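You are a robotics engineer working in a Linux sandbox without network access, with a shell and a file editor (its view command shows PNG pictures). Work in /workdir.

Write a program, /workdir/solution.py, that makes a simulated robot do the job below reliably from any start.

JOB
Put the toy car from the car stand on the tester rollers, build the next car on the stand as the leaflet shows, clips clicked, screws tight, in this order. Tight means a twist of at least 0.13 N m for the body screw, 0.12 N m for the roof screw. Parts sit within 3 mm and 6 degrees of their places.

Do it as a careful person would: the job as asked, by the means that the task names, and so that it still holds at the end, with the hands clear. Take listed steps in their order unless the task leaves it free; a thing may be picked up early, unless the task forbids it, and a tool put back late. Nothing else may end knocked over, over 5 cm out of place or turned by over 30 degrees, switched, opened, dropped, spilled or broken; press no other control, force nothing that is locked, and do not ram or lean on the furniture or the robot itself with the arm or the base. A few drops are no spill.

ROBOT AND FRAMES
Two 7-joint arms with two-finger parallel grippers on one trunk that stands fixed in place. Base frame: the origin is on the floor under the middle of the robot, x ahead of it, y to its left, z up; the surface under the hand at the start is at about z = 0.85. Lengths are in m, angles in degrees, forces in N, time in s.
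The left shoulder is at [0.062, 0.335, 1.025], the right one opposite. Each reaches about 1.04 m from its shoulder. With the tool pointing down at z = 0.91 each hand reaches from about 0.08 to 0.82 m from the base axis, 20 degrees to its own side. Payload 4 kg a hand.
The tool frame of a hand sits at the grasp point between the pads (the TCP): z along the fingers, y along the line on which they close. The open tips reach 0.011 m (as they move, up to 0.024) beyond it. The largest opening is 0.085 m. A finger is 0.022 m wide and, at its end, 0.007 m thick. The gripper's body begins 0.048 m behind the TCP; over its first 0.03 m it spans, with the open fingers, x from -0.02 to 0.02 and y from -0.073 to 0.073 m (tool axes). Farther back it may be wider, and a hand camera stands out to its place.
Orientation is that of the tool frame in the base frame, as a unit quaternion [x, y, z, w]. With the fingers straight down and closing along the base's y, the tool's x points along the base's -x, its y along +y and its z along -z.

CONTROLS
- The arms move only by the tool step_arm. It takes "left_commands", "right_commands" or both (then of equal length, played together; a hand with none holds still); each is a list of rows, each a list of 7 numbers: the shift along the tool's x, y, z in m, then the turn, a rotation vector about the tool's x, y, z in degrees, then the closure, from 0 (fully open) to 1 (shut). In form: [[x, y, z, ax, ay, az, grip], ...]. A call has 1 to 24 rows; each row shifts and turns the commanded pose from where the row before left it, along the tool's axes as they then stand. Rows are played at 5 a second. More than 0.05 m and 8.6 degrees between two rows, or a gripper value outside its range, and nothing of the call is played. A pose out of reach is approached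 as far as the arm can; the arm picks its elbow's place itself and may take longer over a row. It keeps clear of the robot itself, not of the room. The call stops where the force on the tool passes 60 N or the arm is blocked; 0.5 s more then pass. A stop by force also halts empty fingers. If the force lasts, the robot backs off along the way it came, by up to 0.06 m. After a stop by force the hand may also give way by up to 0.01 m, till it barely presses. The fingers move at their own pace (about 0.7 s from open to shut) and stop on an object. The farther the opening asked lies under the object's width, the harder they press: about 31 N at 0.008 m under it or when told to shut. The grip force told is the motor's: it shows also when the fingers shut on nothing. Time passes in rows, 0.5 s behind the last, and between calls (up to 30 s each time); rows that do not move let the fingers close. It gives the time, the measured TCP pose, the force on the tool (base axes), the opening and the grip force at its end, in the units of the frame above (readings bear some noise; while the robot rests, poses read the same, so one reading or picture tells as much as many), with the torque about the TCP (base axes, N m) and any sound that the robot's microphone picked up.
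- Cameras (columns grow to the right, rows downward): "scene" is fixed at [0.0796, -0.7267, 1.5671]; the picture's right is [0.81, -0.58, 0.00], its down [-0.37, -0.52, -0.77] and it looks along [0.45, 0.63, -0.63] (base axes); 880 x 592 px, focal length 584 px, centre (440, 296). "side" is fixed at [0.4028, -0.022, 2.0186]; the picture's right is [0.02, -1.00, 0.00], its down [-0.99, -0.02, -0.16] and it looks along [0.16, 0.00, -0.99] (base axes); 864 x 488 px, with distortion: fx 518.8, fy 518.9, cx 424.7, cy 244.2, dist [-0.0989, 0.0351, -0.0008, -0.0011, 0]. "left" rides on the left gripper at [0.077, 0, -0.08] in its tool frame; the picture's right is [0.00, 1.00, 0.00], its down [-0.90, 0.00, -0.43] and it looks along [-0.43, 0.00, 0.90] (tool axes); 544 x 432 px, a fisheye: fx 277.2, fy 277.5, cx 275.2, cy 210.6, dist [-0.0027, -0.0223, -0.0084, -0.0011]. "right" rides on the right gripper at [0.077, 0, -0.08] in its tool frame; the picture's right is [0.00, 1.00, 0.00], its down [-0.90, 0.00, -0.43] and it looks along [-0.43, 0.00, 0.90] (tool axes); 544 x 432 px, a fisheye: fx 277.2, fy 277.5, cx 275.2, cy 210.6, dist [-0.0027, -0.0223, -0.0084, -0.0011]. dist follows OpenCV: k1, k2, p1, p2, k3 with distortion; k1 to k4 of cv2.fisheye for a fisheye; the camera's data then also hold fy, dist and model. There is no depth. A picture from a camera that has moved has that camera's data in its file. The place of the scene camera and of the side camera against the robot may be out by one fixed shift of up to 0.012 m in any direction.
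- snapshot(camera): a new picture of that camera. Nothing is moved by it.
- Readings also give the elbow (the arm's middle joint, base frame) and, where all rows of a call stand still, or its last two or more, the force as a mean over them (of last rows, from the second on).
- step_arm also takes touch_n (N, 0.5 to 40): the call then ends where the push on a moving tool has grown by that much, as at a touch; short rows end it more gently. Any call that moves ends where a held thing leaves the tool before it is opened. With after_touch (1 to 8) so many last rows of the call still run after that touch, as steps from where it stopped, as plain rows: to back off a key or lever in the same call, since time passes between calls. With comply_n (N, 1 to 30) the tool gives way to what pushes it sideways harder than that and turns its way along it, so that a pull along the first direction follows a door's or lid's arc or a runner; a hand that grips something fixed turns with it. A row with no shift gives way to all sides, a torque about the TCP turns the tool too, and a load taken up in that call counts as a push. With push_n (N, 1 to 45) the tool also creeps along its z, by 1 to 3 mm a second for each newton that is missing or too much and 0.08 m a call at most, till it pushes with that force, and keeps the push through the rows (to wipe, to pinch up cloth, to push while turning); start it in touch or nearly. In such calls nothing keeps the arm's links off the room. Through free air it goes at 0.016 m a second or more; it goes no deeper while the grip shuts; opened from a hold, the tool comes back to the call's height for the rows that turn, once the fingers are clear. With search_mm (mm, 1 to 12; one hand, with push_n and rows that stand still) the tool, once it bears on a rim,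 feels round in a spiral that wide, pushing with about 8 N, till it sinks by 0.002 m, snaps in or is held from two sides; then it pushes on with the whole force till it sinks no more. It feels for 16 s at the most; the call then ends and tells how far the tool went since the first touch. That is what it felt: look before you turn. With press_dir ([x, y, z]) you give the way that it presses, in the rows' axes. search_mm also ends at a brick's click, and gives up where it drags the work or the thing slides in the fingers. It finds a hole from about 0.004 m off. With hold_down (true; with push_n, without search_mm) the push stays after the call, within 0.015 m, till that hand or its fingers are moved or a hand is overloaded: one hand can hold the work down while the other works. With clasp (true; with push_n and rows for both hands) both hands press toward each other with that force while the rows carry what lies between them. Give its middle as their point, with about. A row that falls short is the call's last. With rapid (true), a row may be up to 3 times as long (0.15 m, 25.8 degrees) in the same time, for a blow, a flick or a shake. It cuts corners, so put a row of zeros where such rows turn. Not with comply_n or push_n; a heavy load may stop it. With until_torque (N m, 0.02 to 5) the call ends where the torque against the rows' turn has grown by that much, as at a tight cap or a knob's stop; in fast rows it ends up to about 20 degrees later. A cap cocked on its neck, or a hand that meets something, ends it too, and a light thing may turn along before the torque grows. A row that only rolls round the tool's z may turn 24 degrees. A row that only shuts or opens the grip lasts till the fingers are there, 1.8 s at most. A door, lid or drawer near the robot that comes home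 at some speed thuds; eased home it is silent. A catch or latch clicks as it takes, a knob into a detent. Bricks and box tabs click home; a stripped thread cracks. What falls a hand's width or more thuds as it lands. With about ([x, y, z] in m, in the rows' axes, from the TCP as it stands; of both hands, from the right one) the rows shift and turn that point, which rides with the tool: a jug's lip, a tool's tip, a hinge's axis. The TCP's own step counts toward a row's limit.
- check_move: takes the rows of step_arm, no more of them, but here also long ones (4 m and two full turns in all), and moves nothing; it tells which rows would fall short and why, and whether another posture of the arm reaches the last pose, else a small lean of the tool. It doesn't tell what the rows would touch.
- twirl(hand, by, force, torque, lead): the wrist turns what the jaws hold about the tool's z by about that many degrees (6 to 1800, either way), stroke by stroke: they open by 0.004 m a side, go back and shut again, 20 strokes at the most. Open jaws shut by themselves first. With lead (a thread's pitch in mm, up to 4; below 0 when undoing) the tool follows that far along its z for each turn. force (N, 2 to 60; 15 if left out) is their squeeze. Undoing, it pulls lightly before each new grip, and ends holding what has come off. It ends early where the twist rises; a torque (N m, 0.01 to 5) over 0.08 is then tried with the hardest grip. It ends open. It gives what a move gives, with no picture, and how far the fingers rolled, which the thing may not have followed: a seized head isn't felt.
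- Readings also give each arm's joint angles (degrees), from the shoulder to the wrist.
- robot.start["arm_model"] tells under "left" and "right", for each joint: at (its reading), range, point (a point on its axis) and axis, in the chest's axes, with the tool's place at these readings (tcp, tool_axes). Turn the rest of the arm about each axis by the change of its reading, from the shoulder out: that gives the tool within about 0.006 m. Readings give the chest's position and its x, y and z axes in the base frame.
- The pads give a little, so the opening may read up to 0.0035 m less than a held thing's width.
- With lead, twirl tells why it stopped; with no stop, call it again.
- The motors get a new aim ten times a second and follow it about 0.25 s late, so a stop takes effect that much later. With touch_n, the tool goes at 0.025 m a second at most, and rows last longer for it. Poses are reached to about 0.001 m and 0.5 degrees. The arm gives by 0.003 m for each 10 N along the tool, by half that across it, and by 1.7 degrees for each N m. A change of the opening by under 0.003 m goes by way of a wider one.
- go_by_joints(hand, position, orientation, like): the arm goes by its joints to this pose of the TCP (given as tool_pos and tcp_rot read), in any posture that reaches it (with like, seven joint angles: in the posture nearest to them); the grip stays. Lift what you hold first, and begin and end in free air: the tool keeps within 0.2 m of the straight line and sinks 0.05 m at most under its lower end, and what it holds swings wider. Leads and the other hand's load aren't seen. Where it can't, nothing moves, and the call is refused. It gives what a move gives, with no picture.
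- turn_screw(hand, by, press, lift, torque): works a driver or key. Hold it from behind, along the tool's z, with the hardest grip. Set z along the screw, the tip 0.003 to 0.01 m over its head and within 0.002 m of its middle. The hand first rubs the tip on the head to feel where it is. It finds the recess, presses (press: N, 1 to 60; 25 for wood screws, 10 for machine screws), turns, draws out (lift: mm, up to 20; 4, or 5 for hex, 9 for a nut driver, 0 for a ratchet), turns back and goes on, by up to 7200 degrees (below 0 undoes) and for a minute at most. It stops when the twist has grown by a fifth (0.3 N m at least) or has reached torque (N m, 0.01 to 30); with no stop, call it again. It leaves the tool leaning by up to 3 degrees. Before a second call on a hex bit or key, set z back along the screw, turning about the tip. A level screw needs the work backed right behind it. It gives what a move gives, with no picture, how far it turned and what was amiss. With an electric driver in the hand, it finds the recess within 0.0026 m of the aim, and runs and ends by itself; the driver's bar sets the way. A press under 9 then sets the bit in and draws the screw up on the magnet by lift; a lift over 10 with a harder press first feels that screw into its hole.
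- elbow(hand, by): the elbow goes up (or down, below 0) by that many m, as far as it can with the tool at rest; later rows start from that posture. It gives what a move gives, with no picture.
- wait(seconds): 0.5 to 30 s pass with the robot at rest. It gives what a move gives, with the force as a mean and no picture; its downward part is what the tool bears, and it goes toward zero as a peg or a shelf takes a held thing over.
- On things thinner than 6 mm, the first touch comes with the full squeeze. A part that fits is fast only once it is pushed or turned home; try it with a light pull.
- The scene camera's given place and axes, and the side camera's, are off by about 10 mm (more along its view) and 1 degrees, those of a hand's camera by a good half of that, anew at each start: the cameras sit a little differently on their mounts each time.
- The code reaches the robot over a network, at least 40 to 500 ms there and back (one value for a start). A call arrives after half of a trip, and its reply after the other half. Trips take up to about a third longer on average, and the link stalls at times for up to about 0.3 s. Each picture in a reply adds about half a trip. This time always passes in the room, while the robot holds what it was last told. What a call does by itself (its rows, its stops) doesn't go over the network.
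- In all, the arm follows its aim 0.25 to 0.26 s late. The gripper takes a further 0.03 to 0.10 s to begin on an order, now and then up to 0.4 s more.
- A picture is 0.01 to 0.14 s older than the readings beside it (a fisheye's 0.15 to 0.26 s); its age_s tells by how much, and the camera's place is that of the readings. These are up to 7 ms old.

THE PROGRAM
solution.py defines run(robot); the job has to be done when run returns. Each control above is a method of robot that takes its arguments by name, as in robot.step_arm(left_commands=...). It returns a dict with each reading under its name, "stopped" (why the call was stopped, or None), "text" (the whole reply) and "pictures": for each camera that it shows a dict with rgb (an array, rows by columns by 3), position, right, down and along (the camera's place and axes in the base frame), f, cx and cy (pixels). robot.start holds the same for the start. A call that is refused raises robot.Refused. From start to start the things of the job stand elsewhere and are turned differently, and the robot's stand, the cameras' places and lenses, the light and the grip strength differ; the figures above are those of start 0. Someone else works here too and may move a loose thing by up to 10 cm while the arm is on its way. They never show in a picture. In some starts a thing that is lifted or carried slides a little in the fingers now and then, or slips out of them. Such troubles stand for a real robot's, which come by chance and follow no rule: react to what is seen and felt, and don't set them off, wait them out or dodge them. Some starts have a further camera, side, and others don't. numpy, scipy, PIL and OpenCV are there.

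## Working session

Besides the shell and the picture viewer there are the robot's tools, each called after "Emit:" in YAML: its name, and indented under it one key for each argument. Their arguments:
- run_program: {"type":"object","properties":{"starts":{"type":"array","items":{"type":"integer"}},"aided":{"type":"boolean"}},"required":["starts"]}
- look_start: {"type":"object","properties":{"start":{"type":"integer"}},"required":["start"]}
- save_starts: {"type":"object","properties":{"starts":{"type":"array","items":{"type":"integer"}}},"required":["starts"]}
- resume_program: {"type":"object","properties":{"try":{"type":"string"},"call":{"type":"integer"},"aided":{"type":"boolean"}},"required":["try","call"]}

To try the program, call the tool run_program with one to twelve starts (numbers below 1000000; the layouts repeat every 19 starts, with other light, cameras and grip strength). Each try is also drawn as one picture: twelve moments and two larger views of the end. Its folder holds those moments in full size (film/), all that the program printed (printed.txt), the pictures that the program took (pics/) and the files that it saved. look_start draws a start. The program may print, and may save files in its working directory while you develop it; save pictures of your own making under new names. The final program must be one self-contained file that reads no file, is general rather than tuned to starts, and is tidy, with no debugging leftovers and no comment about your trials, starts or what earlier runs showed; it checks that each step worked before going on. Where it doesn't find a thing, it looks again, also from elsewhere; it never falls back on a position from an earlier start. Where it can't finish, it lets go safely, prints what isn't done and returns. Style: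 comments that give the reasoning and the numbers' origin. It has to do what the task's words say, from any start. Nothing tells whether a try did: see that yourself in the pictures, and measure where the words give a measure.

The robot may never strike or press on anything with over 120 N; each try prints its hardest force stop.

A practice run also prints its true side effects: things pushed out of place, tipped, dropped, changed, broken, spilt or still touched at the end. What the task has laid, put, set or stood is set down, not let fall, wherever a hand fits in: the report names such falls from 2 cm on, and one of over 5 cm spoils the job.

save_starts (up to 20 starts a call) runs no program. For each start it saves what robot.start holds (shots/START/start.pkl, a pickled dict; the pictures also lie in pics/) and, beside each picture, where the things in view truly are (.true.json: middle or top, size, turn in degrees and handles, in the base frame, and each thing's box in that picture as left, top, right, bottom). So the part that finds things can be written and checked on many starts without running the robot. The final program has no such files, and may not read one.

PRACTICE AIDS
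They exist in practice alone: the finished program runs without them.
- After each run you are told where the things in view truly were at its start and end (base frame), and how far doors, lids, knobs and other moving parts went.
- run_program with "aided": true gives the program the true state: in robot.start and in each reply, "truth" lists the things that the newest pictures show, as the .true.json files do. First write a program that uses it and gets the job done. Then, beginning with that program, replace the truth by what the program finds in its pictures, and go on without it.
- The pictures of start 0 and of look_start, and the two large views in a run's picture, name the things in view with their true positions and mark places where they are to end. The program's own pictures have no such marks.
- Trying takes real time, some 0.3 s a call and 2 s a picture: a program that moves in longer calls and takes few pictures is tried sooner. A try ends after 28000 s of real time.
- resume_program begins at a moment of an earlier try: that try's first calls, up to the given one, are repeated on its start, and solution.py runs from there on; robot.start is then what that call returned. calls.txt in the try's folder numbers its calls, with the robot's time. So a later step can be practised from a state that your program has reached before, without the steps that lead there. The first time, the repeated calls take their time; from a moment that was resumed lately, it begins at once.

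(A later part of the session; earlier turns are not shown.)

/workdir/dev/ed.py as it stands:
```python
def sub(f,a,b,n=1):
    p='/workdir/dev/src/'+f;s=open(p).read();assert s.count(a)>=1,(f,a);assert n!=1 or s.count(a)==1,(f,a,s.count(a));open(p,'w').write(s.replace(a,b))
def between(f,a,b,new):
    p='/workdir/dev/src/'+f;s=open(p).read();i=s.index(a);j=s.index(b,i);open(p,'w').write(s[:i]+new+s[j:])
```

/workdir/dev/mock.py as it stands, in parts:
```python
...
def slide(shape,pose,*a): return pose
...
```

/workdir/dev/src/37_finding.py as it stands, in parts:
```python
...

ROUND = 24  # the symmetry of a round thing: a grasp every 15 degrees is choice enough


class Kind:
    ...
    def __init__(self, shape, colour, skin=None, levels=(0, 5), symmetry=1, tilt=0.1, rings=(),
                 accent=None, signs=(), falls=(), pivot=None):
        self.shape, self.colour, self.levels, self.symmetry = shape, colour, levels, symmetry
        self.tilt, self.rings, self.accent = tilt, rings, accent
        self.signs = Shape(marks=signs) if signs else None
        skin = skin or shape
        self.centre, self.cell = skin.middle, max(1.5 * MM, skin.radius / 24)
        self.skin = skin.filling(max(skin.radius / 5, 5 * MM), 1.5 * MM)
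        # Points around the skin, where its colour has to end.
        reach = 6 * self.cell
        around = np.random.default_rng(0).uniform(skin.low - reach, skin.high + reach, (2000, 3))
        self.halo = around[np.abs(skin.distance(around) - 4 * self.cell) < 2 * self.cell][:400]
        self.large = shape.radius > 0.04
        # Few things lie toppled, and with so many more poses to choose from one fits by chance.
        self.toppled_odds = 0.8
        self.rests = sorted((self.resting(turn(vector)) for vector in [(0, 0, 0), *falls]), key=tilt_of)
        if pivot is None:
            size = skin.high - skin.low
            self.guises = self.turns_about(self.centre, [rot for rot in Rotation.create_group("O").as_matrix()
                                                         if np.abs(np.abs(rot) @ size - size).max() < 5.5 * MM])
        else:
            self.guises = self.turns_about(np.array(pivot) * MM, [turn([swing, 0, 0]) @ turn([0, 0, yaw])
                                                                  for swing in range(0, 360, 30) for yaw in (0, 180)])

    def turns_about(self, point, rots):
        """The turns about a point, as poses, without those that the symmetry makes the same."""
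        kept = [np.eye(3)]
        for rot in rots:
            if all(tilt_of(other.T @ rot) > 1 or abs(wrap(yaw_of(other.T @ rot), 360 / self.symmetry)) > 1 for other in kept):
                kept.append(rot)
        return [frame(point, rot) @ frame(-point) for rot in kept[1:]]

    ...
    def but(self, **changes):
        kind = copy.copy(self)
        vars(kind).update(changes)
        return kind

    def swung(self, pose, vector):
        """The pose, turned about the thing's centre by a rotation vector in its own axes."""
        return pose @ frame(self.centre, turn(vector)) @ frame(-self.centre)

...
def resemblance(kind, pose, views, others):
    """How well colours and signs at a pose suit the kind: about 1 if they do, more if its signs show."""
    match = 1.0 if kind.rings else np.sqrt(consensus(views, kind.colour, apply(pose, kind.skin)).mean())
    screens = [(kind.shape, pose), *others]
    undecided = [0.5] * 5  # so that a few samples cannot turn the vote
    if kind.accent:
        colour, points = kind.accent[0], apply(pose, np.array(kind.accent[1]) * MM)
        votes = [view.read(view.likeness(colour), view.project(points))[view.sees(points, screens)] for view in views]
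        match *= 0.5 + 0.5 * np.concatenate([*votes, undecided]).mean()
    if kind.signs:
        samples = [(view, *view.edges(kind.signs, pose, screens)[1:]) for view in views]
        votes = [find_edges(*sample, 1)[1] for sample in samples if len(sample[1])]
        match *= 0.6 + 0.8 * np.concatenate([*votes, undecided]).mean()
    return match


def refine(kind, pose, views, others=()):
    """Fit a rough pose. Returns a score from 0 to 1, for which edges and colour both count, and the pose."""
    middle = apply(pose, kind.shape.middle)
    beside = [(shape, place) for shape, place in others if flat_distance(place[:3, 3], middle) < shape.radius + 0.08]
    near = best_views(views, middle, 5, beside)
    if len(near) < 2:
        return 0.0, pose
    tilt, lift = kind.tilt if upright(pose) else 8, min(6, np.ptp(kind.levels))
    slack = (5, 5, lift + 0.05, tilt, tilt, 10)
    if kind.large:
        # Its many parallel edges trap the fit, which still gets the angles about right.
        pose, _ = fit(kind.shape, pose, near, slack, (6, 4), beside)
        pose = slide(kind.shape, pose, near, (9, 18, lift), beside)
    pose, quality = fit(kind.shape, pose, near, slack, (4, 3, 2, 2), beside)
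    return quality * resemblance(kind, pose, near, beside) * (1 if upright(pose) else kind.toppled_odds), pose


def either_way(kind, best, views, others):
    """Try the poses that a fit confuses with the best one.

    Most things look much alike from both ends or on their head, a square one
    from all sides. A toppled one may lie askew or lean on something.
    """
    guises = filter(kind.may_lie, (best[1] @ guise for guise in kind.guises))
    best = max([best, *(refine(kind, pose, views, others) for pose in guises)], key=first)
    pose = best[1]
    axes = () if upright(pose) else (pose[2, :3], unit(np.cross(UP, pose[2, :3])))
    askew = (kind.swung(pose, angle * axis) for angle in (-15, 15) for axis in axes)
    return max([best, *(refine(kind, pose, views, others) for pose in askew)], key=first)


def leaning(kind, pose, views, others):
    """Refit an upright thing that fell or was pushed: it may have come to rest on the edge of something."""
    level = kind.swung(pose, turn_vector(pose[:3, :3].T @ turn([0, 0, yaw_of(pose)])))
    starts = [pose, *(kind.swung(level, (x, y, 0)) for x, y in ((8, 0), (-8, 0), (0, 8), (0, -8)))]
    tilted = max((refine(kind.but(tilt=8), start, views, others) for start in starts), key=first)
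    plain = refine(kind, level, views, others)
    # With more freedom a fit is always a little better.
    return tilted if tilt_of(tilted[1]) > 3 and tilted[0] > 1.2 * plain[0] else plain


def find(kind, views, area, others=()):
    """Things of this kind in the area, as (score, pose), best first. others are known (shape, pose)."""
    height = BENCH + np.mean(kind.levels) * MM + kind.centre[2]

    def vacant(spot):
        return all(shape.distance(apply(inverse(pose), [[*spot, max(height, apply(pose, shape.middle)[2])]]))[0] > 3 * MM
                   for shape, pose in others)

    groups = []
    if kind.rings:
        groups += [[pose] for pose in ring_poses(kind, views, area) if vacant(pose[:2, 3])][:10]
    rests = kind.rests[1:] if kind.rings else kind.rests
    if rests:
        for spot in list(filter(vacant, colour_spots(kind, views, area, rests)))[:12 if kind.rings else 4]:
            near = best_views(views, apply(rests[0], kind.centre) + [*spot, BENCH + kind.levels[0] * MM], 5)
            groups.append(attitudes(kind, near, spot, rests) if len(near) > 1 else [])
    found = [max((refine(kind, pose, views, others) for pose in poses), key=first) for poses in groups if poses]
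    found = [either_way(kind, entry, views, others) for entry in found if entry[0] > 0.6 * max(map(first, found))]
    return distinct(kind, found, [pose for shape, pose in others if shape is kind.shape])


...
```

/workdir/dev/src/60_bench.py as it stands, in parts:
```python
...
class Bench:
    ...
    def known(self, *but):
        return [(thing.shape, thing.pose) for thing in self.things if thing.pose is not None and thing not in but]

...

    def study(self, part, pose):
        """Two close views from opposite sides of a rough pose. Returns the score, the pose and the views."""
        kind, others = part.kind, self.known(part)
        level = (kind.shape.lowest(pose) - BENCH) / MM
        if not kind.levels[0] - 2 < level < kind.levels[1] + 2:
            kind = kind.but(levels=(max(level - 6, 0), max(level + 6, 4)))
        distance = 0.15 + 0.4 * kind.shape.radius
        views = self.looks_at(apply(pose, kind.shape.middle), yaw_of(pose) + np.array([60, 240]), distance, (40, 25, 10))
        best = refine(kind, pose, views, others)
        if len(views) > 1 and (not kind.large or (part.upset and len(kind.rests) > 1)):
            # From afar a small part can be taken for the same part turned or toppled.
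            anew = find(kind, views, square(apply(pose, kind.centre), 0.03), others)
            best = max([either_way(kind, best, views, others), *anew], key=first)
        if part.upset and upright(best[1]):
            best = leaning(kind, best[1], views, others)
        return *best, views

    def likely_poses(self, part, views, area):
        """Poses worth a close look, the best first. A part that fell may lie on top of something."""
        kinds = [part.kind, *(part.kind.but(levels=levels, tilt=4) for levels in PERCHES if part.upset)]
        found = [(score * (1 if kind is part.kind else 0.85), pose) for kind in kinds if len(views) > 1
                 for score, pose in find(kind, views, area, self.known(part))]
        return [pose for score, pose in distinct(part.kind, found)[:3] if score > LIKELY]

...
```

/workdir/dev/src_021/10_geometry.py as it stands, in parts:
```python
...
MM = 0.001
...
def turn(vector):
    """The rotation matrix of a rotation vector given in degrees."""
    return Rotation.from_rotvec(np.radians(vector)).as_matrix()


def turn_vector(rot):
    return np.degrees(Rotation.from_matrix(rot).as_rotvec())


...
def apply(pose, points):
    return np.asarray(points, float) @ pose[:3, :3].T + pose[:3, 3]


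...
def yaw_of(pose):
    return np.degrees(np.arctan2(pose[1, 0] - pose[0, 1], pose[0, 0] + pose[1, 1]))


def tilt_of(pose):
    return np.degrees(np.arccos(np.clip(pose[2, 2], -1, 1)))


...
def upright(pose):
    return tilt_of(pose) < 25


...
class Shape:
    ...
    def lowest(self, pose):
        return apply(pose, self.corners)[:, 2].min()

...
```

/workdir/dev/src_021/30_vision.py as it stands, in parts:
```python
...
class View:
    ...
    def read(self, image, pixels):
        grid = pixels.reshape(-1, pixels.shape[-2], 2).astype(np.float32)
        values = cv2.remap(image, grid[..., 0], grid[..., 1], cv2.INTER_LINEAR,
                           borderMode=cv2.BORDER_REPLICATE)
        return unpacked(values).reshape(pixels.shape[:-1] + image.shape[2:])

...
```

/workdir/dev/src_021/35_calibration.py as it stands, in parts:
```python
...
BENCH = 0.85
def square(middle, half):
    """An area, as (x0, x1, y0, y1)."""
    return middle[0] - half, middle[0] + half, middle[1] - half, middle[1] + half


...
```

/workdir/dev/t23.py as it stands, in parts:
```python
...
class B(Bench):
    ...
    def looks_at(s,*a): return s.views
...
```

```bash
cd /workdir; python3 - <<'E'
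exec(open('dev/ed.py').read())
f='37_finding.py'
between(f,'def either_way(','def find(','''def either_way(kind, best, views, others):
    """Try the poses that a fit confuses with the best one.

    Most things look much alike from both ends or on their head, a square one
    from all sides. One that has fallen may lie askew or lean on something.
    """
    guises = filter(kind.may_lie, (best[1] @ guise for guise in kind.guises))
    best = max([best, *(refine(kind, pose, views, others) for pose in guises)], key=first)
    for _ in range(3 if kind.tilt == LOOSE or not upright(best[1]) else 0):
        score, pose = best
        askew = (kind.swung(pose, angle * axis) for angle in (-12, 12) for axis in np.eye(3))
        best = max([best, *(refine(kind, start, views, others) for start in askew)], key=first)
        if best[0] < 1.03 * score:
            break
    return best


def settled(kind, best, views, others):
    """An upright pose that was free to lean, made level unless the lean fits clearly better."""
    score, pose = best
    plain = refine(kind, kind.swung(pose, turn_vector(pose[:3, :3].T @ turn([0, 0, yaw_of(pose)]))), views, others)
    return best if tilt_of(pose) > 3 and score > 1.2 * plain[0] else plain


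''')
sub(f,'kind.tilt if upright(pose) else 8, min(6','kind.tilt if upright(pose) else LOOSE, min(6')
sub(f,'''ROUND = 24  # the symmetry of a round thing: a grasp every 15 degrees is choice enough
''','''ROUND = 24  # the symmetry of a round thing: a grasp every 15 degrees is choice enough
LOOSE = 8  # by how many degrees one fit may tilt a thing that has fallen
''')
sub(f,'''    match = 1.0 if kind.rings else np.sqrt''','''    # Grey is all around, so it proves less than a colour does.
    match = 0.8 if kind.rings else np.sqrt''')
f='60_bench.py'
between(f,'    def study(self','    def likely_poses','''    def study(self, part, pose):
        """Close views from all round a rough pose. Returns the score, the pose and the views."""
        kind, others = part.kind, self.known(part)
        level = (kind.shape.lowest(pose) - BENCH) / MM
        if part.upset or not kind.levels[0] - 2 < level < kind.levels[1] + 2:
            kind = kind.but(levels=(max(level - 12, 0), max(level, 0) + 22))  # up onto a rest of the tray
        yaws = yaw_of(pose) + np.array([60, 180, 300] if part.upset else [60, 240])
        views = self.looks_at(apply(pose, kind.shape.middle), yaws, 0.15 + 0.4 * kind.shape.radius, (40, 25, 10))
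        loose = kind.but(tilt=LOOSE) if part.upset else kind
        best = refine(loose, pose, views, others)
        if len(views) > 1 and (part.upset or not kind.large):
            # From afar a small part can be taken for the same part turned or toppled.
            anew = find(loose, views, square(apply(pose, kind.centre), 0.03), others)
            best = max([either_way(loose, best, views, others), *anew], key=first)
        if part.upset and upright(best[1]):
            best = settled(kind, best, views, others)
        return *best, views

''')
E
cat > /tmp/go.sh <<'E'
cd /workdir
(python3 dev/t23.py 'motor axle' 59:1:2 60:1 62:1 63:1 57:1:4 > /tmp/a.txt;python3 dev/t23.py 'ballast ring' 62:1:2:3 63:1:2:3:4:5:6:7:8 59:1:2:3:4 60:1 >> /tmp/a.txt;python3 dev/t23.py 'old car' 50 59 63 65:1:2 >> /tmp/a.txt ) &  python3 dev/t23.py 'horn' 62:1 58:1 >/tmp/b.txt; python3 dev/t23.py roof 59:1 60:1:2 >>/tmp/b.txt;python3 dev/t23.py 'front body screw' 63:1:2 65:1:2:3 >>/tmp/b.txt; python3 dev/t23.py 'right seat' 50 58 59 60 61 62 64  >>/tmp/b.txt; python3 dev/t23.py 'chassis' 61 >>/tmp/b.txt; python3 dev/t23.py body 56  >>/tmp/b.txt; wait; cat /tmp/a.txt /tmp/b.txt | sed -E 's/ +/ /g; s/^02._start//' | grep -v "^.. 0 was"
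E
sh /tmp/go.sh; grep -h -E "FIND (ballast ring|roof screw) \(0, 4\)" runs/02*/log.txt | awk '{print $2,$6}' | sort | awk '{a[$1]=a[$1]" "$2} END{for(k in a)print k,a[k]}' | cut -c1-500
```

```text
59 1 was 0.35 t10 [ 1.5 -1.7 -4.8] y3 t109> NOW 0.62 [454.58 -86.38 872.78] yaw 8.89 tilt 108.98 up [ 0.1 0.94 -0.33] <[-0.1 -4.44 6.34] y-7 t109> 13s
59 2 was 0.41 t110 [ 0. -2.4 6. ] y-178 t148> NOW 0.69 [ 468.24 -105.59 876.98] yaw -20.68 tilt 149.16 up [ 0.01 -0.51 -0.86] <[ 0.14 -3.61 6.23] y3 t148> 10s
60 1 was 0.48 t11 [-0.1 -3.6 5.9] y1 t11> NOW 0.48 [537.38 23.42 864.17] yaw 0.31 tilt 11.01 up [-0.07 0.18 0.98] <[-0.05 -3.63 5.95] y1 t11> 10s
62 1 was 0.55 t8 [ 0.1 -3.9 5.8] y-0 t9> NOW 0.55 [477.33 -29.8 864.23] yaw 4.03 tilt 8.61 up [-0.05 0.14 0.99] <[ 0.06 -3.87 5.86] y-0 t9> 10s
63 1 was 0.36 t8 [-1.9 -6.9 -1.5] y1 t109> NOW 0.65 [555.21 -36.29 872.29] yaw 1.88 tilt 109.06 up [ 0.1 0.94 -0.33] <[ 0.5 -3.99 6.24] y-6 t109> 10s
57 1 was 0.40 t0 [ 0.2 -4.7 8. ] y-1 t6> NOW 0.56 [ 500.59 -177.55 870.58] yaw 0.28 tilt 5.92 up [0.1 0.02 0.99] <[ 0.47 -4.24 6.43] y-0 t6> 11s
57 4 was 0.00 t0 [ 26. -34.8 9.9] y-39 t97> NOW 0.68 [601.48 -12.63 863.71] yaw -49.55 tilt 98.99 up [ 0.02 0.99 -0.16] <[ 0.14 -4.15 5.97] y-1 t97> 10s
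62 1 was 0.36 t0 [ 4.1 -5.1 8.1] y-156 t0> NOW 0.63 [490.85 26.67 862.01] yaw 6.41 tilt 0.00 up [-0. 0. 1.] <[ 0.18 0.31 -0.01] y-163 t0> 2s
62 2 was 0.51 t90 [-0. 0.3 0.1] y-178 t90> NOW 0.39 [470.87 27.21 862.74] yaw 88.09 tilt 90.11 up [-0.01 1. -0. ] <[-0.06 0.28 0.13] y-178 t90> 2s
62 3 was 0.62 t90 [-0.2 0.3 0.2] y179 t90> NOW 0.48 [407.26 174.21 858.73] yaw 12.55 tilt 89.87 up [-0.21 -0.98 0. ] <[-0.25 -0.21 -0.21] y167 t90> 1s
63 1 was 0.35 t96 [ 4.7 10.5 18. ] y178 t64> NOW 0.29 [548.84 180.64 863.5 ] yaw -106.17 tilt 89.04 up [-0.27 0.96 0.02] <[ 4.03 6.72 -1.12] y-169 t64> 2s
63 2 was 0.30 t0 [-1.5 -3. 13.1] y135 t63> NOW 0.30 [539.26 178.47 846.7 ] yaw -9.22 tilt 8.36 up [-0.1 0.11 0.99] <[-1.78 -2.06 14.58] y142 t63> 2s
63 3 was 0.00 t0 [-150.8 -106.1 -27.2] y135 t63> NOW 0.26 [668.28 292.67 890.81] yaw 9.80 tilt 16.49 up [ 0.28 -0.05 0.96] <[-148.42 -94.8 8.09] y123 t63> 4s
63 4 was 0.31 t53 [-174.7 85.2 -81.5] y132 t63> NOW 0.25 [722.39 65.43 860.34] yaw -4.97 tilt 87.90 up [0.99 0.12 0.04] <[-11.66 114.04 171.87] y138 t63> 1s
63 5 was 0.37 t104 [ 0.5 2.7 -8.1] y-134 t63> NOW 0.33 [533.1 174.34 865.91] yaw 110.04 tilt 54.95 up [ 0.04 -0.82 0.57] <[ -2.32 -5.7 -10.56] y23 t63> 5s
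63 6 was 0.29 t110 [ 5.9 8.3 -8.5] y-21 t67> NOW 0.25 [550.93 178.19 857.82] yaw -80.08 tilt 89.80 up [0.16 0.99 0. ] <[ 5.78 10.36 1.03] y-141 t67> 3s
63 7 was 0.25 t92 [106.6 4.3 -73.1] y83 t67> NOW 0.25 [542.39 54.79 871.66] yaw -179.14 tilt 91.03 up [ 0.02 -1. -0.02] <[ -3.53 4.74 -127.1 ] y-42 t67> 2s
63 8 was 0.38 t85 [-200.5 -21.9 -28.5] y82 t67> NOW 0.24 [660.6 298.09 911.95] yaw -143.70 tilt 93.22 up [-0.2 0.98 -0.06] <[176.64 -6.75 -0.34] y-77 t67> 3s
59 1 was 0.33 t88 [101.9 33.7 117.1] y153 t90> NOW 0.28 [435.18 122.51 858.17] yaw 169.18 tilt 73.01 up [0.94 0.17 0.29] <[ 24.29 -102.52 121.37] y78 t90> 2s
59 2 was 0.00 t0 [119.1 -51.6 43.8] y-113 t90> NOW 0.04 [421.46 246.27 868.68] yaw 0.61 tilt 0.00 up [-0. -0. 1.] <[136.33 -20.71 24.32] y-114 t90> 1s
59 3 was 0.15 t0 [-71.8 4.8 14.6] y-112 t90> NOW 0.22 [601.52 209.98 892.38] yaw 101.70 tilt 70.32 up [ 0.91 -0.23 0.34] <[ 23.71 39.62 -19.22] y145 t90> 2s
59 4 was 0.28 t91 [104.8 11.2 51. ] y3 t90> NOW 0.20 [630.16 288.54 892.12] yaw -0.93 tilt 0.00 up [ 0. -0. 1.] <[-71.15 -62.71 0.88] y-112 t90> 2s
60 1 was 0.71 t0 [ 0.4 -0.1 -0.2] y-124 t0> NOW 0.57 [363.59 42.03 854.22] yaw 8.04 tilt 0.00 up [-0. -0. 1.] <[ 0.4 -0.09 -0.22] y-124 t0> 1s
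50 1 was 0.44 t0 [-0.1 0.1 -2.2] y-1 t0> NOW 0.57 [633.35 142.13 889.59] yaw -35.85 tilt 0.08 up [0. 0. 1.] <[-0.19 -0.28 -1.59] y-0 t0> 1s
59 1 was 0.30 t10 [ -3.2 -15.3 19.4] y-0 t0> NOW 0.56 [633.88 97.24 860.4 ] yaw -60.68 tilt 0.02 up [-0. 0. 1.] <[ 0.27 -0.01 -2.4 ] y-0 t0> 2s
59 2 was 0.49 t0 [ 0.2 0.2 -2.5] y-0 t0> NOW 0.50 [633.73 97.05 860.47] yaw -60.62 tilt 0.03 up [-0. 0. 1.] <[ 0.18 0.22 -2.47] y-0 t0> 2s
59 3 was 0.49 t0 [-0. -0.2 -2.4] y-0 t0> NOW 0.48 [637.22 101.07 860.39] yaw -60.95 tilt 0.06 up [-0. 0. 1.] <[-0.05 -0.2 -2.39] y-0 t0> 2s
65 1 was 0.24 t7 [-2.5 58.4 14.3] y-7 t0> NOW 0.24 [724.05 209.35 853.73] yaw -60.04 tilt 0.02 up [-0. -0. 1.] <[-1.12 59.44 4.29] y0 t0> 2s
65 2 was 0.50 t0 [-0. 0.2 -2.7] y0 t0> NOW 0.49 [774.88 239.92 860.69] yaw -60.15 tilt 0.09 up [-0. 0. 1.] <[-0.01 0.18 -2.69] y0 t0> 1s
62 1 was 0.43 t89 [-4.3 -0.3 -0.2] y-179 t90> NOW 0.85 [429.68 275.33 856.1 ] yaw -109.69 tilt 90.75 up [-0. 1. -0.01] <[0.06 0.01 0.14] y-1 t90> 2s
58 1 was 0.55 t132 [-0.3 -2. -0.6] y166 t49> NOW 0.53 [622.78 283.27 899.31] yaw 134.57 tilt 61.60 up [-0.1 0.87 0.48] <[0.18 0.09 1.72] y2 t49> 2s
59 1 was 0.53 t12 [-0.7 0.1 4.4] y-180 t168> NOW 0.58 [529.14 80.16 864.18] yaw -158.89 tilt 167.70 up [ 0.21 -0.01 -0.98] <[ 0.16 -0.51 0.81] y177 t168> 3s
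60 1 was 0.27 t9 [-2. 0.1 -1.5] y7 t22> NOW 0.89 [495.78 -49.84 864.55] yaw -13.80 tilt 22.47 up [-0.28 -0.26 0.92] <[-0.06 0.12 0.25] y-2 t22> 5s
60 2 was 0.69 t22 [-0.1 0.1 0.5] y-2 t22> NOW 0.51 [499.86 -46.9 875.87] yaw 84.34 tilt 155.98 up [ 0.27 -0.31 -0.91] <[-0.02 -0.08 5.13] y-100 t22> 3s
63 1 was 0.49 t85 [ 0.5 -0.5 15.7] y3 t90> NOW 0.21 [562.75 311.14 848.58] yaw 46.99 tilt 23.44 up [ 0.21 -0.34 0.92] <[ -4.92 -10.45 -7.62] y5 t90> 2s
63 2 was 0.49 t86 [ 0. -0.5 16.4] y1 t90> NOW 0.28 [548.13 329.29 867.1 ] yaw 12.19 tilt 9.60 up [-0.06 -0.16 0.99] <[ 17.43 19.65 -13.1 ] y53 t0> 2s
65 1 was 0.48 t77 [-0.2 -0.2 15.7] y0 t100> NOW 0.61 [391.37 101.08 866.48] yaw -81.71 tilt 100.30 up [-0.03 -0.98 -0.18] <[-0.3 -0.19 0.85] y-0 t100> 1s
65 2 was 0.48 t86 [ 0.5 -0.7 15.4] y1 t90> NOW 0.34 [441.04 214.68 846.88] yaw -167.90 tilt 62.07 up [-0.04 0.88 0.47] <[ 1.3 4.3 -0.49] y170 t90> 1s
65 3 was 0.63 t90 [-0.5 -0.6 0.5] y180 t90> NOW 0.37 [441.68 209.09 859.59] yaw -168.84 tilt 94.72 up [ 0.21 0.97 -0.08] <[ 4.54 -2.37 0.89] y172 t90> 1s
50 1 was 0.00 t0 [325.3 191.8 41.6] y-50 t0> NOW 0.00 [ 400.46 -122.04 851.54] yaw 11.03 tilt 0.00 up [ 0. -0. 1.] <[307.97 218.14 41.26] y-45 t0> 1s
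50 2 was 0.14 t90 [-387.4 23.7 453.8] y149 t0> NOW 0.23 [ 300.44 -313.57 904.95] yaw 82.03 tilt 173.70 up [ 0.01 -0.11 -0.99] <[457.92 366.66 -58.66] y-116 t0> 3s
50 3 was 0.22 t92 [ -83.8 -374. 736.7] y-127 t0> NOW 0.39 [ 267.2 -588.21 913.26] yaw -164.56 tilt 152.85 up [-0. 0.46 -0.89] <[-584.33 531.59 261.16] y131 t0> 4s
50 4 was 0.19 t77 [ 362.1 191.3 -673.6] y-33 t0> NOW 0.26 [ 256.9 -552.3 867.55] yaw -164.05 tilt 0.00 up [-0. -0. 1.] <[-581.81 -565.17 25.23] y130 t0> 3s
50 5 was 0.21 t90 [-182.3 316.8 301.3] y78 t0> NOW 0.19 [302.17 464.9 882.99] yaw -90.24 tilt 89.86 up [-1. -0.01 0. ] <[-28.69 357.78 297.75] y56 t0> 3s
50 6 was 0.12 t0 [-459.7 437.6 43.9] y47 t0> NOW 0.14 [ 299.9 -371.21 848.22] yaw -91.47 tilt 0.00 up [-0. -0. 1.] <[-531.32 347.55 44.57] y57 t0> 2s
50 7 was 0.20 t91 [-181.8 317.1 302.2] y77 t0> NOW 0.32 [304.2 464.23 880.42] yaw -22.86 tilt 93.17 up [-0.37 0.93 -0.06] <[317.57 178.62 288.64] y-11 t0> 2s
50 8 was 0.15 t0 [337.5 515.8 36.3] y59 t0> NOW 0.22 [188. 469.69 885.08] yaw -170.81 tilt 76.98 up [-0. 0.97 0.23] <[-414.95 110.98 -393.25] y137 t0> 5s
50 9 was 0.16 t90 [ 392.4 29.8 -688.4] y-36 t0> NOW 0.27 [ 277.23 -520.07 884.83] yaw -92.26 tilt 165.39 up [-0.25 0. -0.97] <[ 664.62 342.35 -215.49] y58 t0> 2s
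50 10 was 0.22 t92 [ -23.6 343.4 -714.2] y59 t0> NOW 0.27 [ 253.35 -554.87 869.93] yaw -164.38 tilt 0.00 up [-0. 0. 1.] <[-582.65 -570.05 22.86] y130 t0> 4s
50 11 was 0.13 t77 [-379.2 304.7 -627.4] y77 t0> NOW 0.18 [ 304.15 -529.13 880.49] yaw 177.56 tilt 88.59 up [-0.05 1. 0.02] <[-363.2 -5.94 660.17] y148 t0> 4s
50 12 was 0.21 t91 [-182.7 316. 300.6] y78 t0> NOW 0.22 [292.63 464.59 852.11] yaw -0.62 tilt 22.75 up [-0.38 0.07 0.92] <[ 317.42 -299.17 199.89] y-33 t0> 3s
50 13 was 0.20 t0 [632.8 134.6 38. ] y-76 t0> NOW 0.23 [ 266.08 -367.16 881.62] yaw 76.48 tilt 92.94 up [ 1. -0. -0.05] <[ -2.57 -261.99 -614.37] y-110 t0> 3s
50 14 was 0.14 t89 [-302.8 -233.4 -695.7] y172 t0> NOW 0.16 [ 293.26 -494.19 883.88] yaw -49.92 tilt 99.53 up [-0.97 0.19 -0.17] <[ 160.23 614.55 -403.01] y16 t0> 5s
50 15 was 0.15 t90 [ 42.5 -345.4 -717.5] y-121 t0> NOW 0.21 [ 279.14 -531.07 888.21] yaw 21.51 tilt 171.88 up [-0.14 0.03 -0.99] <[-380.18 681.57 32.22] y-56 t0> 2s
61 1 was 0.62 t0 [ 0. -0.4 0.4] y-0 t0> NOW 0.62 [ 346.98 -198.61 853.37] yaw 0.08 tilt 0.01 up [-0. -0. 1.] <[ 0.02 -0.39 0.43] y-0 t0> 2s
61 1 was 0.46 t1 [-0. 1.2 0.9] y-0 t0> NOW 0.46 [349.18 34.79 863.08] yaw 0.01 tilt 0.66 up [0.01 0. 1. ] <[-0. 1.22 0.92] y-0 t0> 5s
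61 2 was 0.19 t6 [-11.4 -28.5 38.4] y1 t2> NOW 0.44 [586.24 244.04 888.12] yaw -35.74 tilt 1.49 up [-0.03 -0. 1. ] <[0.26 0.34 0.9 ] y-0 t2> 6s
61 3 was 0.49 t3 [-0.1 0.1 1.1] y-0 t2> NOW 0.49 [586.33 244.19 887.89] yaw -35.79 tilt 2.86 up [-0.05 -0.01 1. ] <[-0.09 0.13 1.13] y-0 t2> 5s
56 1 was 0.62 t0 [0.2 0.9 0.2] y0 t0> NOW 0.62 [ 443.73 -302. 854.32] yaw -2.41 tilt 0.03 up [0. 0. 1.] <[0.24 1.01 0.18] y0 t0> 2s
ballast   0.25 0.26 0.27 0.27 0.29 0.29 0.30 0.30 0.33 0.35 0.36 0.37 0.37 0.40 0.40 0.40 0.44 0.46 0.47 0.51 0.62 0.62 0.63 0.65 0.71 0.71 0.72 0.72 0.72 0.74 0.74 0.74 0.75 0.76 0.76 0.78 0.78 0.78 0.79 0.79 0.84
roof  0.56 0.66 0.67 0.68 0.70 0.70 0.72 0.72 0.74 0.77 0.78 0.84
```

```bash
cd /workdir; python3 - <<'E'
exec(open('dev/ed.py').read())
f='37_finding.py'
between(f,'        if pivot is None:','    def turns_about','''        # The turns that leave it looking much the same, and the finer ones worth a try from close by.
        size = skin.high - skin.low
        self.guises = self.turns_about(self.centre, [rot for rot in Rotation.create_group("O").as_matrix()
                                                     if np.abs(np.abs(rot) @ size - size).max() < size.max() / 4])
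        yaws = range(0, 360, 30) if symmetry == ROUND else () if pivot is None else (0, 180)
        self.swings = self.turns_about(self.centre if pivot is None else np.array(pivot) * MM,
                                       [turn([0, 0, yaw]) @ turn([swing, 0, 0]) for swing in range(0, 360, 30) for yaw in yaws])

''')
sub(f,'''def either_way(kind, best, views, others):
    """Try the poses that a fit confuses with the best one.
''','''def either_way(kind, best, views, others, guises):
    """Try the poses that a fit confuses with the best one.
''')
sub(f,'''    guises = filter(kind.may_lie, (best[1] @ guise for guise in kind.guises))
    best = max([best, *(refine(kind, pose, views, others) for pose in guises)], key=first)
''','''    poses = filter(kind.may_lie, (best[1] @ guise for guise in guises))
    best = max([best, *(refine(kind, pose, views, others) for pose in poses)], key=first)
''')
sub(f,'''[either_way(kind, entry, views, others) for entry in found if entry[0] > 0.6 * max(map(first, found))]''','''[either_way(kind, entry, views, others, kind.guises)
             for entry in found if entry[0] > 0.6 * max(map(first, found))]''')
sub(f,'''        pose = slide(kind.shape, pose, near, (9, 18, lift), beside)
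''','''        pose = slide(kind.shape, pose, near, (9, 18, lift), beside)
    elif tilt == LOOSE:
        pose = slide(kind.shape, pose, near, (4.5, 4.5, 4.5), beside)
''')
f='60_bench.py'
sub(f,'''            anew = find(loose, views, square(apply(pose, kind.centre), 0.03), others)
            best = max([either_way(loose, best, views, others), *anew], key=first)
''','''            best = max([best, *find(loose, views, square(apply(pose, kind.centre), 0.03), others)], key=first)
            best = either_way(loose, best, views, others, kind.guises + kind.swings)
''')
E
cat > /tmp/go.sh <<'E'
cd /workdir
(python3 dev/t23.py 'motor axle' 59:0:1:2 60:1 63:1 57:1:4 65:1:2 > /tmp/a.txt;python3 dev/t23.py 'ballast ring' 62:0:1:2:3 63:1:2:3:4:5:6:7:8 59:1:2:3:4:5 60:1 >> /tmp/a.txt ) &  python3 dev/t23.py 'horn' 62:1 58:1 >/tmp/b.txt; python3 dev/t23.py roof 59:1 60:1:2 >>/tmp/b.txt;python3 dev/t23.py 'front body screw' 63:0:1:2 65:1:2:3 >>/tmp/b.txt; python3 dev/t23.py 'left seat' 58 59 60 61 62 63 64  >>/tmp/b.txt; python3 dev/t23.py 'roof screw' 58 61 64 52 53 >>/tmp/b.txt; python3 dev/t23.py 'front axle' 59 63  >>/tmp/b.txt; wait; cat /tmp/a.txt /tmp/b.txt | sed -E 's/ +/ /g; s/^02._start//; s/was (....) t([0-9]+) .*NOW/\1 t\2 NOW/; s/ up \[[^]]*\]//'
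E
sh /tmp/go.sh
```

```text
59 0 0.52 t0 NOW 0.51 [ 438.69 -125.09 869.15] yaw -1.27 tilt 0.03 <[ 0.31 -3.9 5.85] y1 t0> 0s
59 1 0.35 t10 NOW 0.64 [454.58 -86.37 872.79] yaw 8.88 tilt 108.99 <[-0.09 -4.44 6.34] y-7 t109> 13s
59 2 0.41 t110 NOW 0.69 [ 468.22 -105.58 876.95] yaw -20.72 tilt 149.23 <[ 0.15 -3.63 6.2 ] y3 t148> 11s
60 1 0.48 t11 NOW 0.48 [537.05 23.57 864.22] yaw 0.79 tilt 11.11 <[ 0.51 -3.71 5.93] y0 t11> 10s
63 1 0.36 t8 NOW 0.65 [555.21 -36.29 872.28] yaw 1.87 tilt 109.05 <[ 0.5 -3.99 6.24] y-6 t109> 9s
57 1 0.40 t0 NOW 0.56 [ 500.59 -177.55 870.58] yaw 0.28 tilt 5.92 <[ 0.47 -4.24 6.43] y-0 t6> 9s
57 4 0.00 t0 NOW 0.68 [601.48 -12.63 863.71] yaw -49.55 tilt 99.02 <[ 0.14 -4.15 5.97] y-1 t97> 9s
65 1 0.37 t61 NOW 0.60 [650.78 413.64 872.47] yaw -156.97 tilt 140.79 <[ 0.19 -3.97 5.62] y2 t142> 11s
65 2 0.41 t0 NOW 0.61 [538.08 157.95 883.51] yaw 176.41 tilt 91.39 <[ 0.28 -3.73 6.01] y-0 t90> 10s
62 0 0.71 t0 NOW 0.56 [479. 1.82 853.73] yaw 0.77 tilt 0.01 <[-0. 0.18 0.27] y-175 t0> 3s
62 1 0.36 t0 NOW 0.62 [490.86 26.69 862.03] yaw 25.74 tilt 0.00 <[ 0.27 0.22 -0.03] y177 t0> 3s
62 2 0.51 t90 NOW 0.39 [470.84 27.19 862.8 ] yaw 87.65 tilt 90.25 <[-0.04 0.24 0.16] y-178 t90> 3s
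62 3 0.62 t90 NOW 0.49 [407.12 190.19 858.75] yaw -0.77 tilt 90.05 <[-0.2 0.25 0.19] y-179 t90> 4s
63 1 0.35 t96 NOW 0.50 [542.38 168.01 865.74] yaw 88.24 tilt 63.94 <[ 0.13 0.49 -0.3 ] y-3 t64> 5s
63 2 0.30 t0 NOW 0.45 [539.63 181.86 871.92] yaw -111.18 tilt 116.64 <[-0.5 -1.16 0.32] y-116 t63> 6s
63 3 0.00 t0 NOW 0.32 [660.02 258.08 896.59] yaw -147.86 tilt 91.85 <[148.22 -22.53 -8.82] y-79 t63> 5s
63 4 0.31 t53 NOW 0.36 [691.04 40.77 885.94] yaw -173.71 tilt 101.39 <[ -61.85 -125.89 -154.56] y-53 t63> 3s
63 5 0.37 t104 NOW 0.42 [538.99 181.79 872.17] yaw -167.75 tilt 116.05 <[ 0.13 -0.6 0.39] y-59 t63> 7s
63 6 0.29 t110 NOW 0.30 [546.74 166.02 855.09] yaw -39.01 tilt 87.77 <[ -4.83 -15.04 -2.51] y178 t67> 3s
63 7 0.25 t92 NOW 0.28 [540.51 41.59 869.09] yaw 179.26 tilt 90.05 <[ 0.39 0.03 124.42] y-40 t67> 3s
63 8 0.38 t85 NOW 0.34 [687.85 299.54 897.2 ] yaw 76.03 tilt 90.72 <[-148.07 -38.63 -128.04] y63 t67> 5s
59 1 0.33 t88 NOW 0.32 [437.28 118.69 851.36] yaw 90.08 tilt 72.94 <[108.68 11.7 121.7 ] y157 t90> 4s
59 2 0.00 t0 NOW 0.34 [424.8 276.03 865.01] yaw 80.36 tilt 102.17 <[ -47.36 -15.34 -145.71] y167 t90> 3s
59 3 0.15 t0 NOW 0.30 [592.75 187.37 895.03] yaw 146.77 tilt 123.28 <[48.42 18.3 3.57] y100 t90> 3s
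59 4 0.28 t91 NOW 0.28 [628.07 289.75 890.56] yaw 11.59 tilt 12.60 <[-80.16 -43.63 17.06] y-125 t90> 3s
59 5 0.32 t87 NOW 0.34 [587.5 210.6 897.29] yaw -36.81 tilt 86.95 <[-33.46 3.4 -3.33] y-76 t90> 2s
60 1 0.71 t0 NOW 0.57 [363.59 42.03 854.22] yaw 8.04 tilt 0.00 <[ 0.4 -0.09 -0.22] y-124 t0> 3s
62 1 0.43 t89 NOW 0.85 [429.72 275.23 856.16] yaw -110.32 tilt 91.30 <[0.06 0.03 0.2 ] y-1 t90> 2s
58 1 0.55 t132 NOW 0.49 [622.72 283.22 899.26] yaw 133.34 tilt 63.19 <[0.17 0.38 1.8 ] y4 t49> 3s
59 1 0.53 t12 NOW 0.58 [529.14 80.17 864.17] yaw -158.91 tilt 167.71 <[ 0.16 -0.51 0.81] y177 t168> 4s
60 1 0.27 t9 NOW 0.89 [495.78 -49.85 864.54] yaw -13.75 tilt 22.44 <[-0.05 0.13 0.27] y-2 t22> 6s
60 2 0.69 t22 NOW 0.91 [495.76 -49.84 864.34] yaw -14.06 tilt 22.47 <[-0.1 0.08 0.45] y-2 t22> 4s
63 0 0.69 t0 NOW 0.70 [596.17 102.98 849.18] yaw -0.65 tilt 0.01 <[-0.17 0.01 0.72] y113 t0> 3s
63 1 0.49 t85 NOW 0.62 [575.79 291.63 858.22] yaw -138.72 tilt 93.66 <[-0.08 -0.28 1.01] y-169 t90> 7s
63 2 0.49 t86 NOW 0.50 [537.28 334.37 855.37] yaw -168.23 tilt 85.74 <[ 0.15 0.61 16.31] y168 t90> 5s
65 1 0.48 t77 NOW 0.62 [391.4 101.08 866.42] yaw 122.24 tilt 100.02 <[0.34 0.03 0.82] y156 t100> 4s
65 2 0.48 t86 NOW 0.63 [437.26 208.79 857.37] yaw -178.99 tilt 90.61 <[-0.41 -0.22 1.11] y-179 t90> 3s
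65 3 0.63 t90 NOW 0.63 [437.08 209.44 857.84] yaw -165.29 tilt 90.72 <[-0.57 -0.54 0.46] y168 t90> 4s
58 0 0.62 t0 NOW 0.62 [ 320.9 -124.3 850.16] yaw -172.74 tilt 0.01 <[-0.13 -0.29 -0.36] y1 t0> 2s
59 0 0.63 t0 NOW 0.63 [ 267.51 -102.37 849.81] yaw 39.92 tilt 0.01 <[ 0.61 -0.02 -0.01] y0 t0> 2s
60 0 0.57 t0 NOW 0.57 [414.88 -0.94 853.95] yaw 133.88 tilt 0.01 <[-0.13 -0.04 -0.15] y0 t0> 1s
61 0 0.65 t0 NOW 0.65 [ 265.66 -279.67 849.3 ] yaw -86.87 tilt 0.01 <[0.35 0.32 0.5 ] y-0 t0> 1s
61 1 0.56 t89 NOW 0.60 [520.15 87.89 858.59] yaw -46.03 tilt 88.55 <[ 0.4 -0.96 0.48] y0 t90> 3s
61 2 0.00 t89 NOW 0.00 [412.77 157.92 849.44] yaw -0.33 tilt 0.01 <[-96.97 33.52 -6.64] y33 t90> 1s
61 3 0.54 t89 NOW 0.60 [325.53 177. 859.01] yaw 32.57 tilt 89.26 <[ 0.34 -0.75 0.58] y0 t90> 3s
61 4 0.59 t0 NOW 0.59 [336.34 180.74 849.44] yaw 0.66 tilt 0.01 <[-0.34 0.27 0.36] y0 t0> 3s
62 0 0.67 t0 NOW 0.67 [ 262.97 -285. 850.06] yaw 154.07 tilt 0.01 1s
63 0 0.62 t0 NOW 0.62 [ 419.58 -169.35 853.91] yaw -67.00 tilt 0.00 <[-0.15 0.52 -0.11] y0 t0> 2s
64 0 0.63 t0 NOW 0.63 [ 262.1 -132.61 849.92] yaw 1.11 tilt 0.01 <[-0.11 -0.38 -0.12] y-0 t0> 2s
64 0 0.56 t0 NOW 0.45 [ 348.24 -146.97 853.04] yaw 0.01 tilt 0.01 <[-0.24 -0.03 0.86] y12 t0> 3s
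52 0 0.64 t0 NOW 0.51 [548.07 9.93 849.27] yaw 1.51 tilt 0.00 <[-0.06 0.07 0.63] y-173 t0> 2s
53 0 0.57 t0 NOW 0.45 [478.98 -42.2 853.43] yaw 0.85 tilt 0.00 <[0.02 0.2 0.47] y-115 t0> 3s
59 0 0.31 t0 NOW 0.32 [443.36 -66.45 869.08] yaw 2.89 tilt 0.02 <[-0.29 1.47 4.92] y10 t0> 0s
59 1 0.50 t0 NOW 0.50 [443.2 -65.08 869.02] yaw 12.52 tilt 0.04 <[-0.17 0.12 4.98] y0 t0> 10s
59 2 0.50 t0 NOW 0.50 [442.36 -64.97 869.02] yaw 11.33 tilt 0.02 <[ 0.63 -0.16 4.98] y2 t0> 10s
63 0 0.49 t0 NOW 0.49 [538.87 -10.13 868.88] yaw -1.27 tilt 0.05 <[0.13 0.13 5.12] y1 t0> 0s
63 1 0.49 t0 NOW 0.49 [541.91 83.16 871.87] yaw 44.53 tilt 0.07 <[-0.06 -0.17 5.13] y-1 t0> 10s
```

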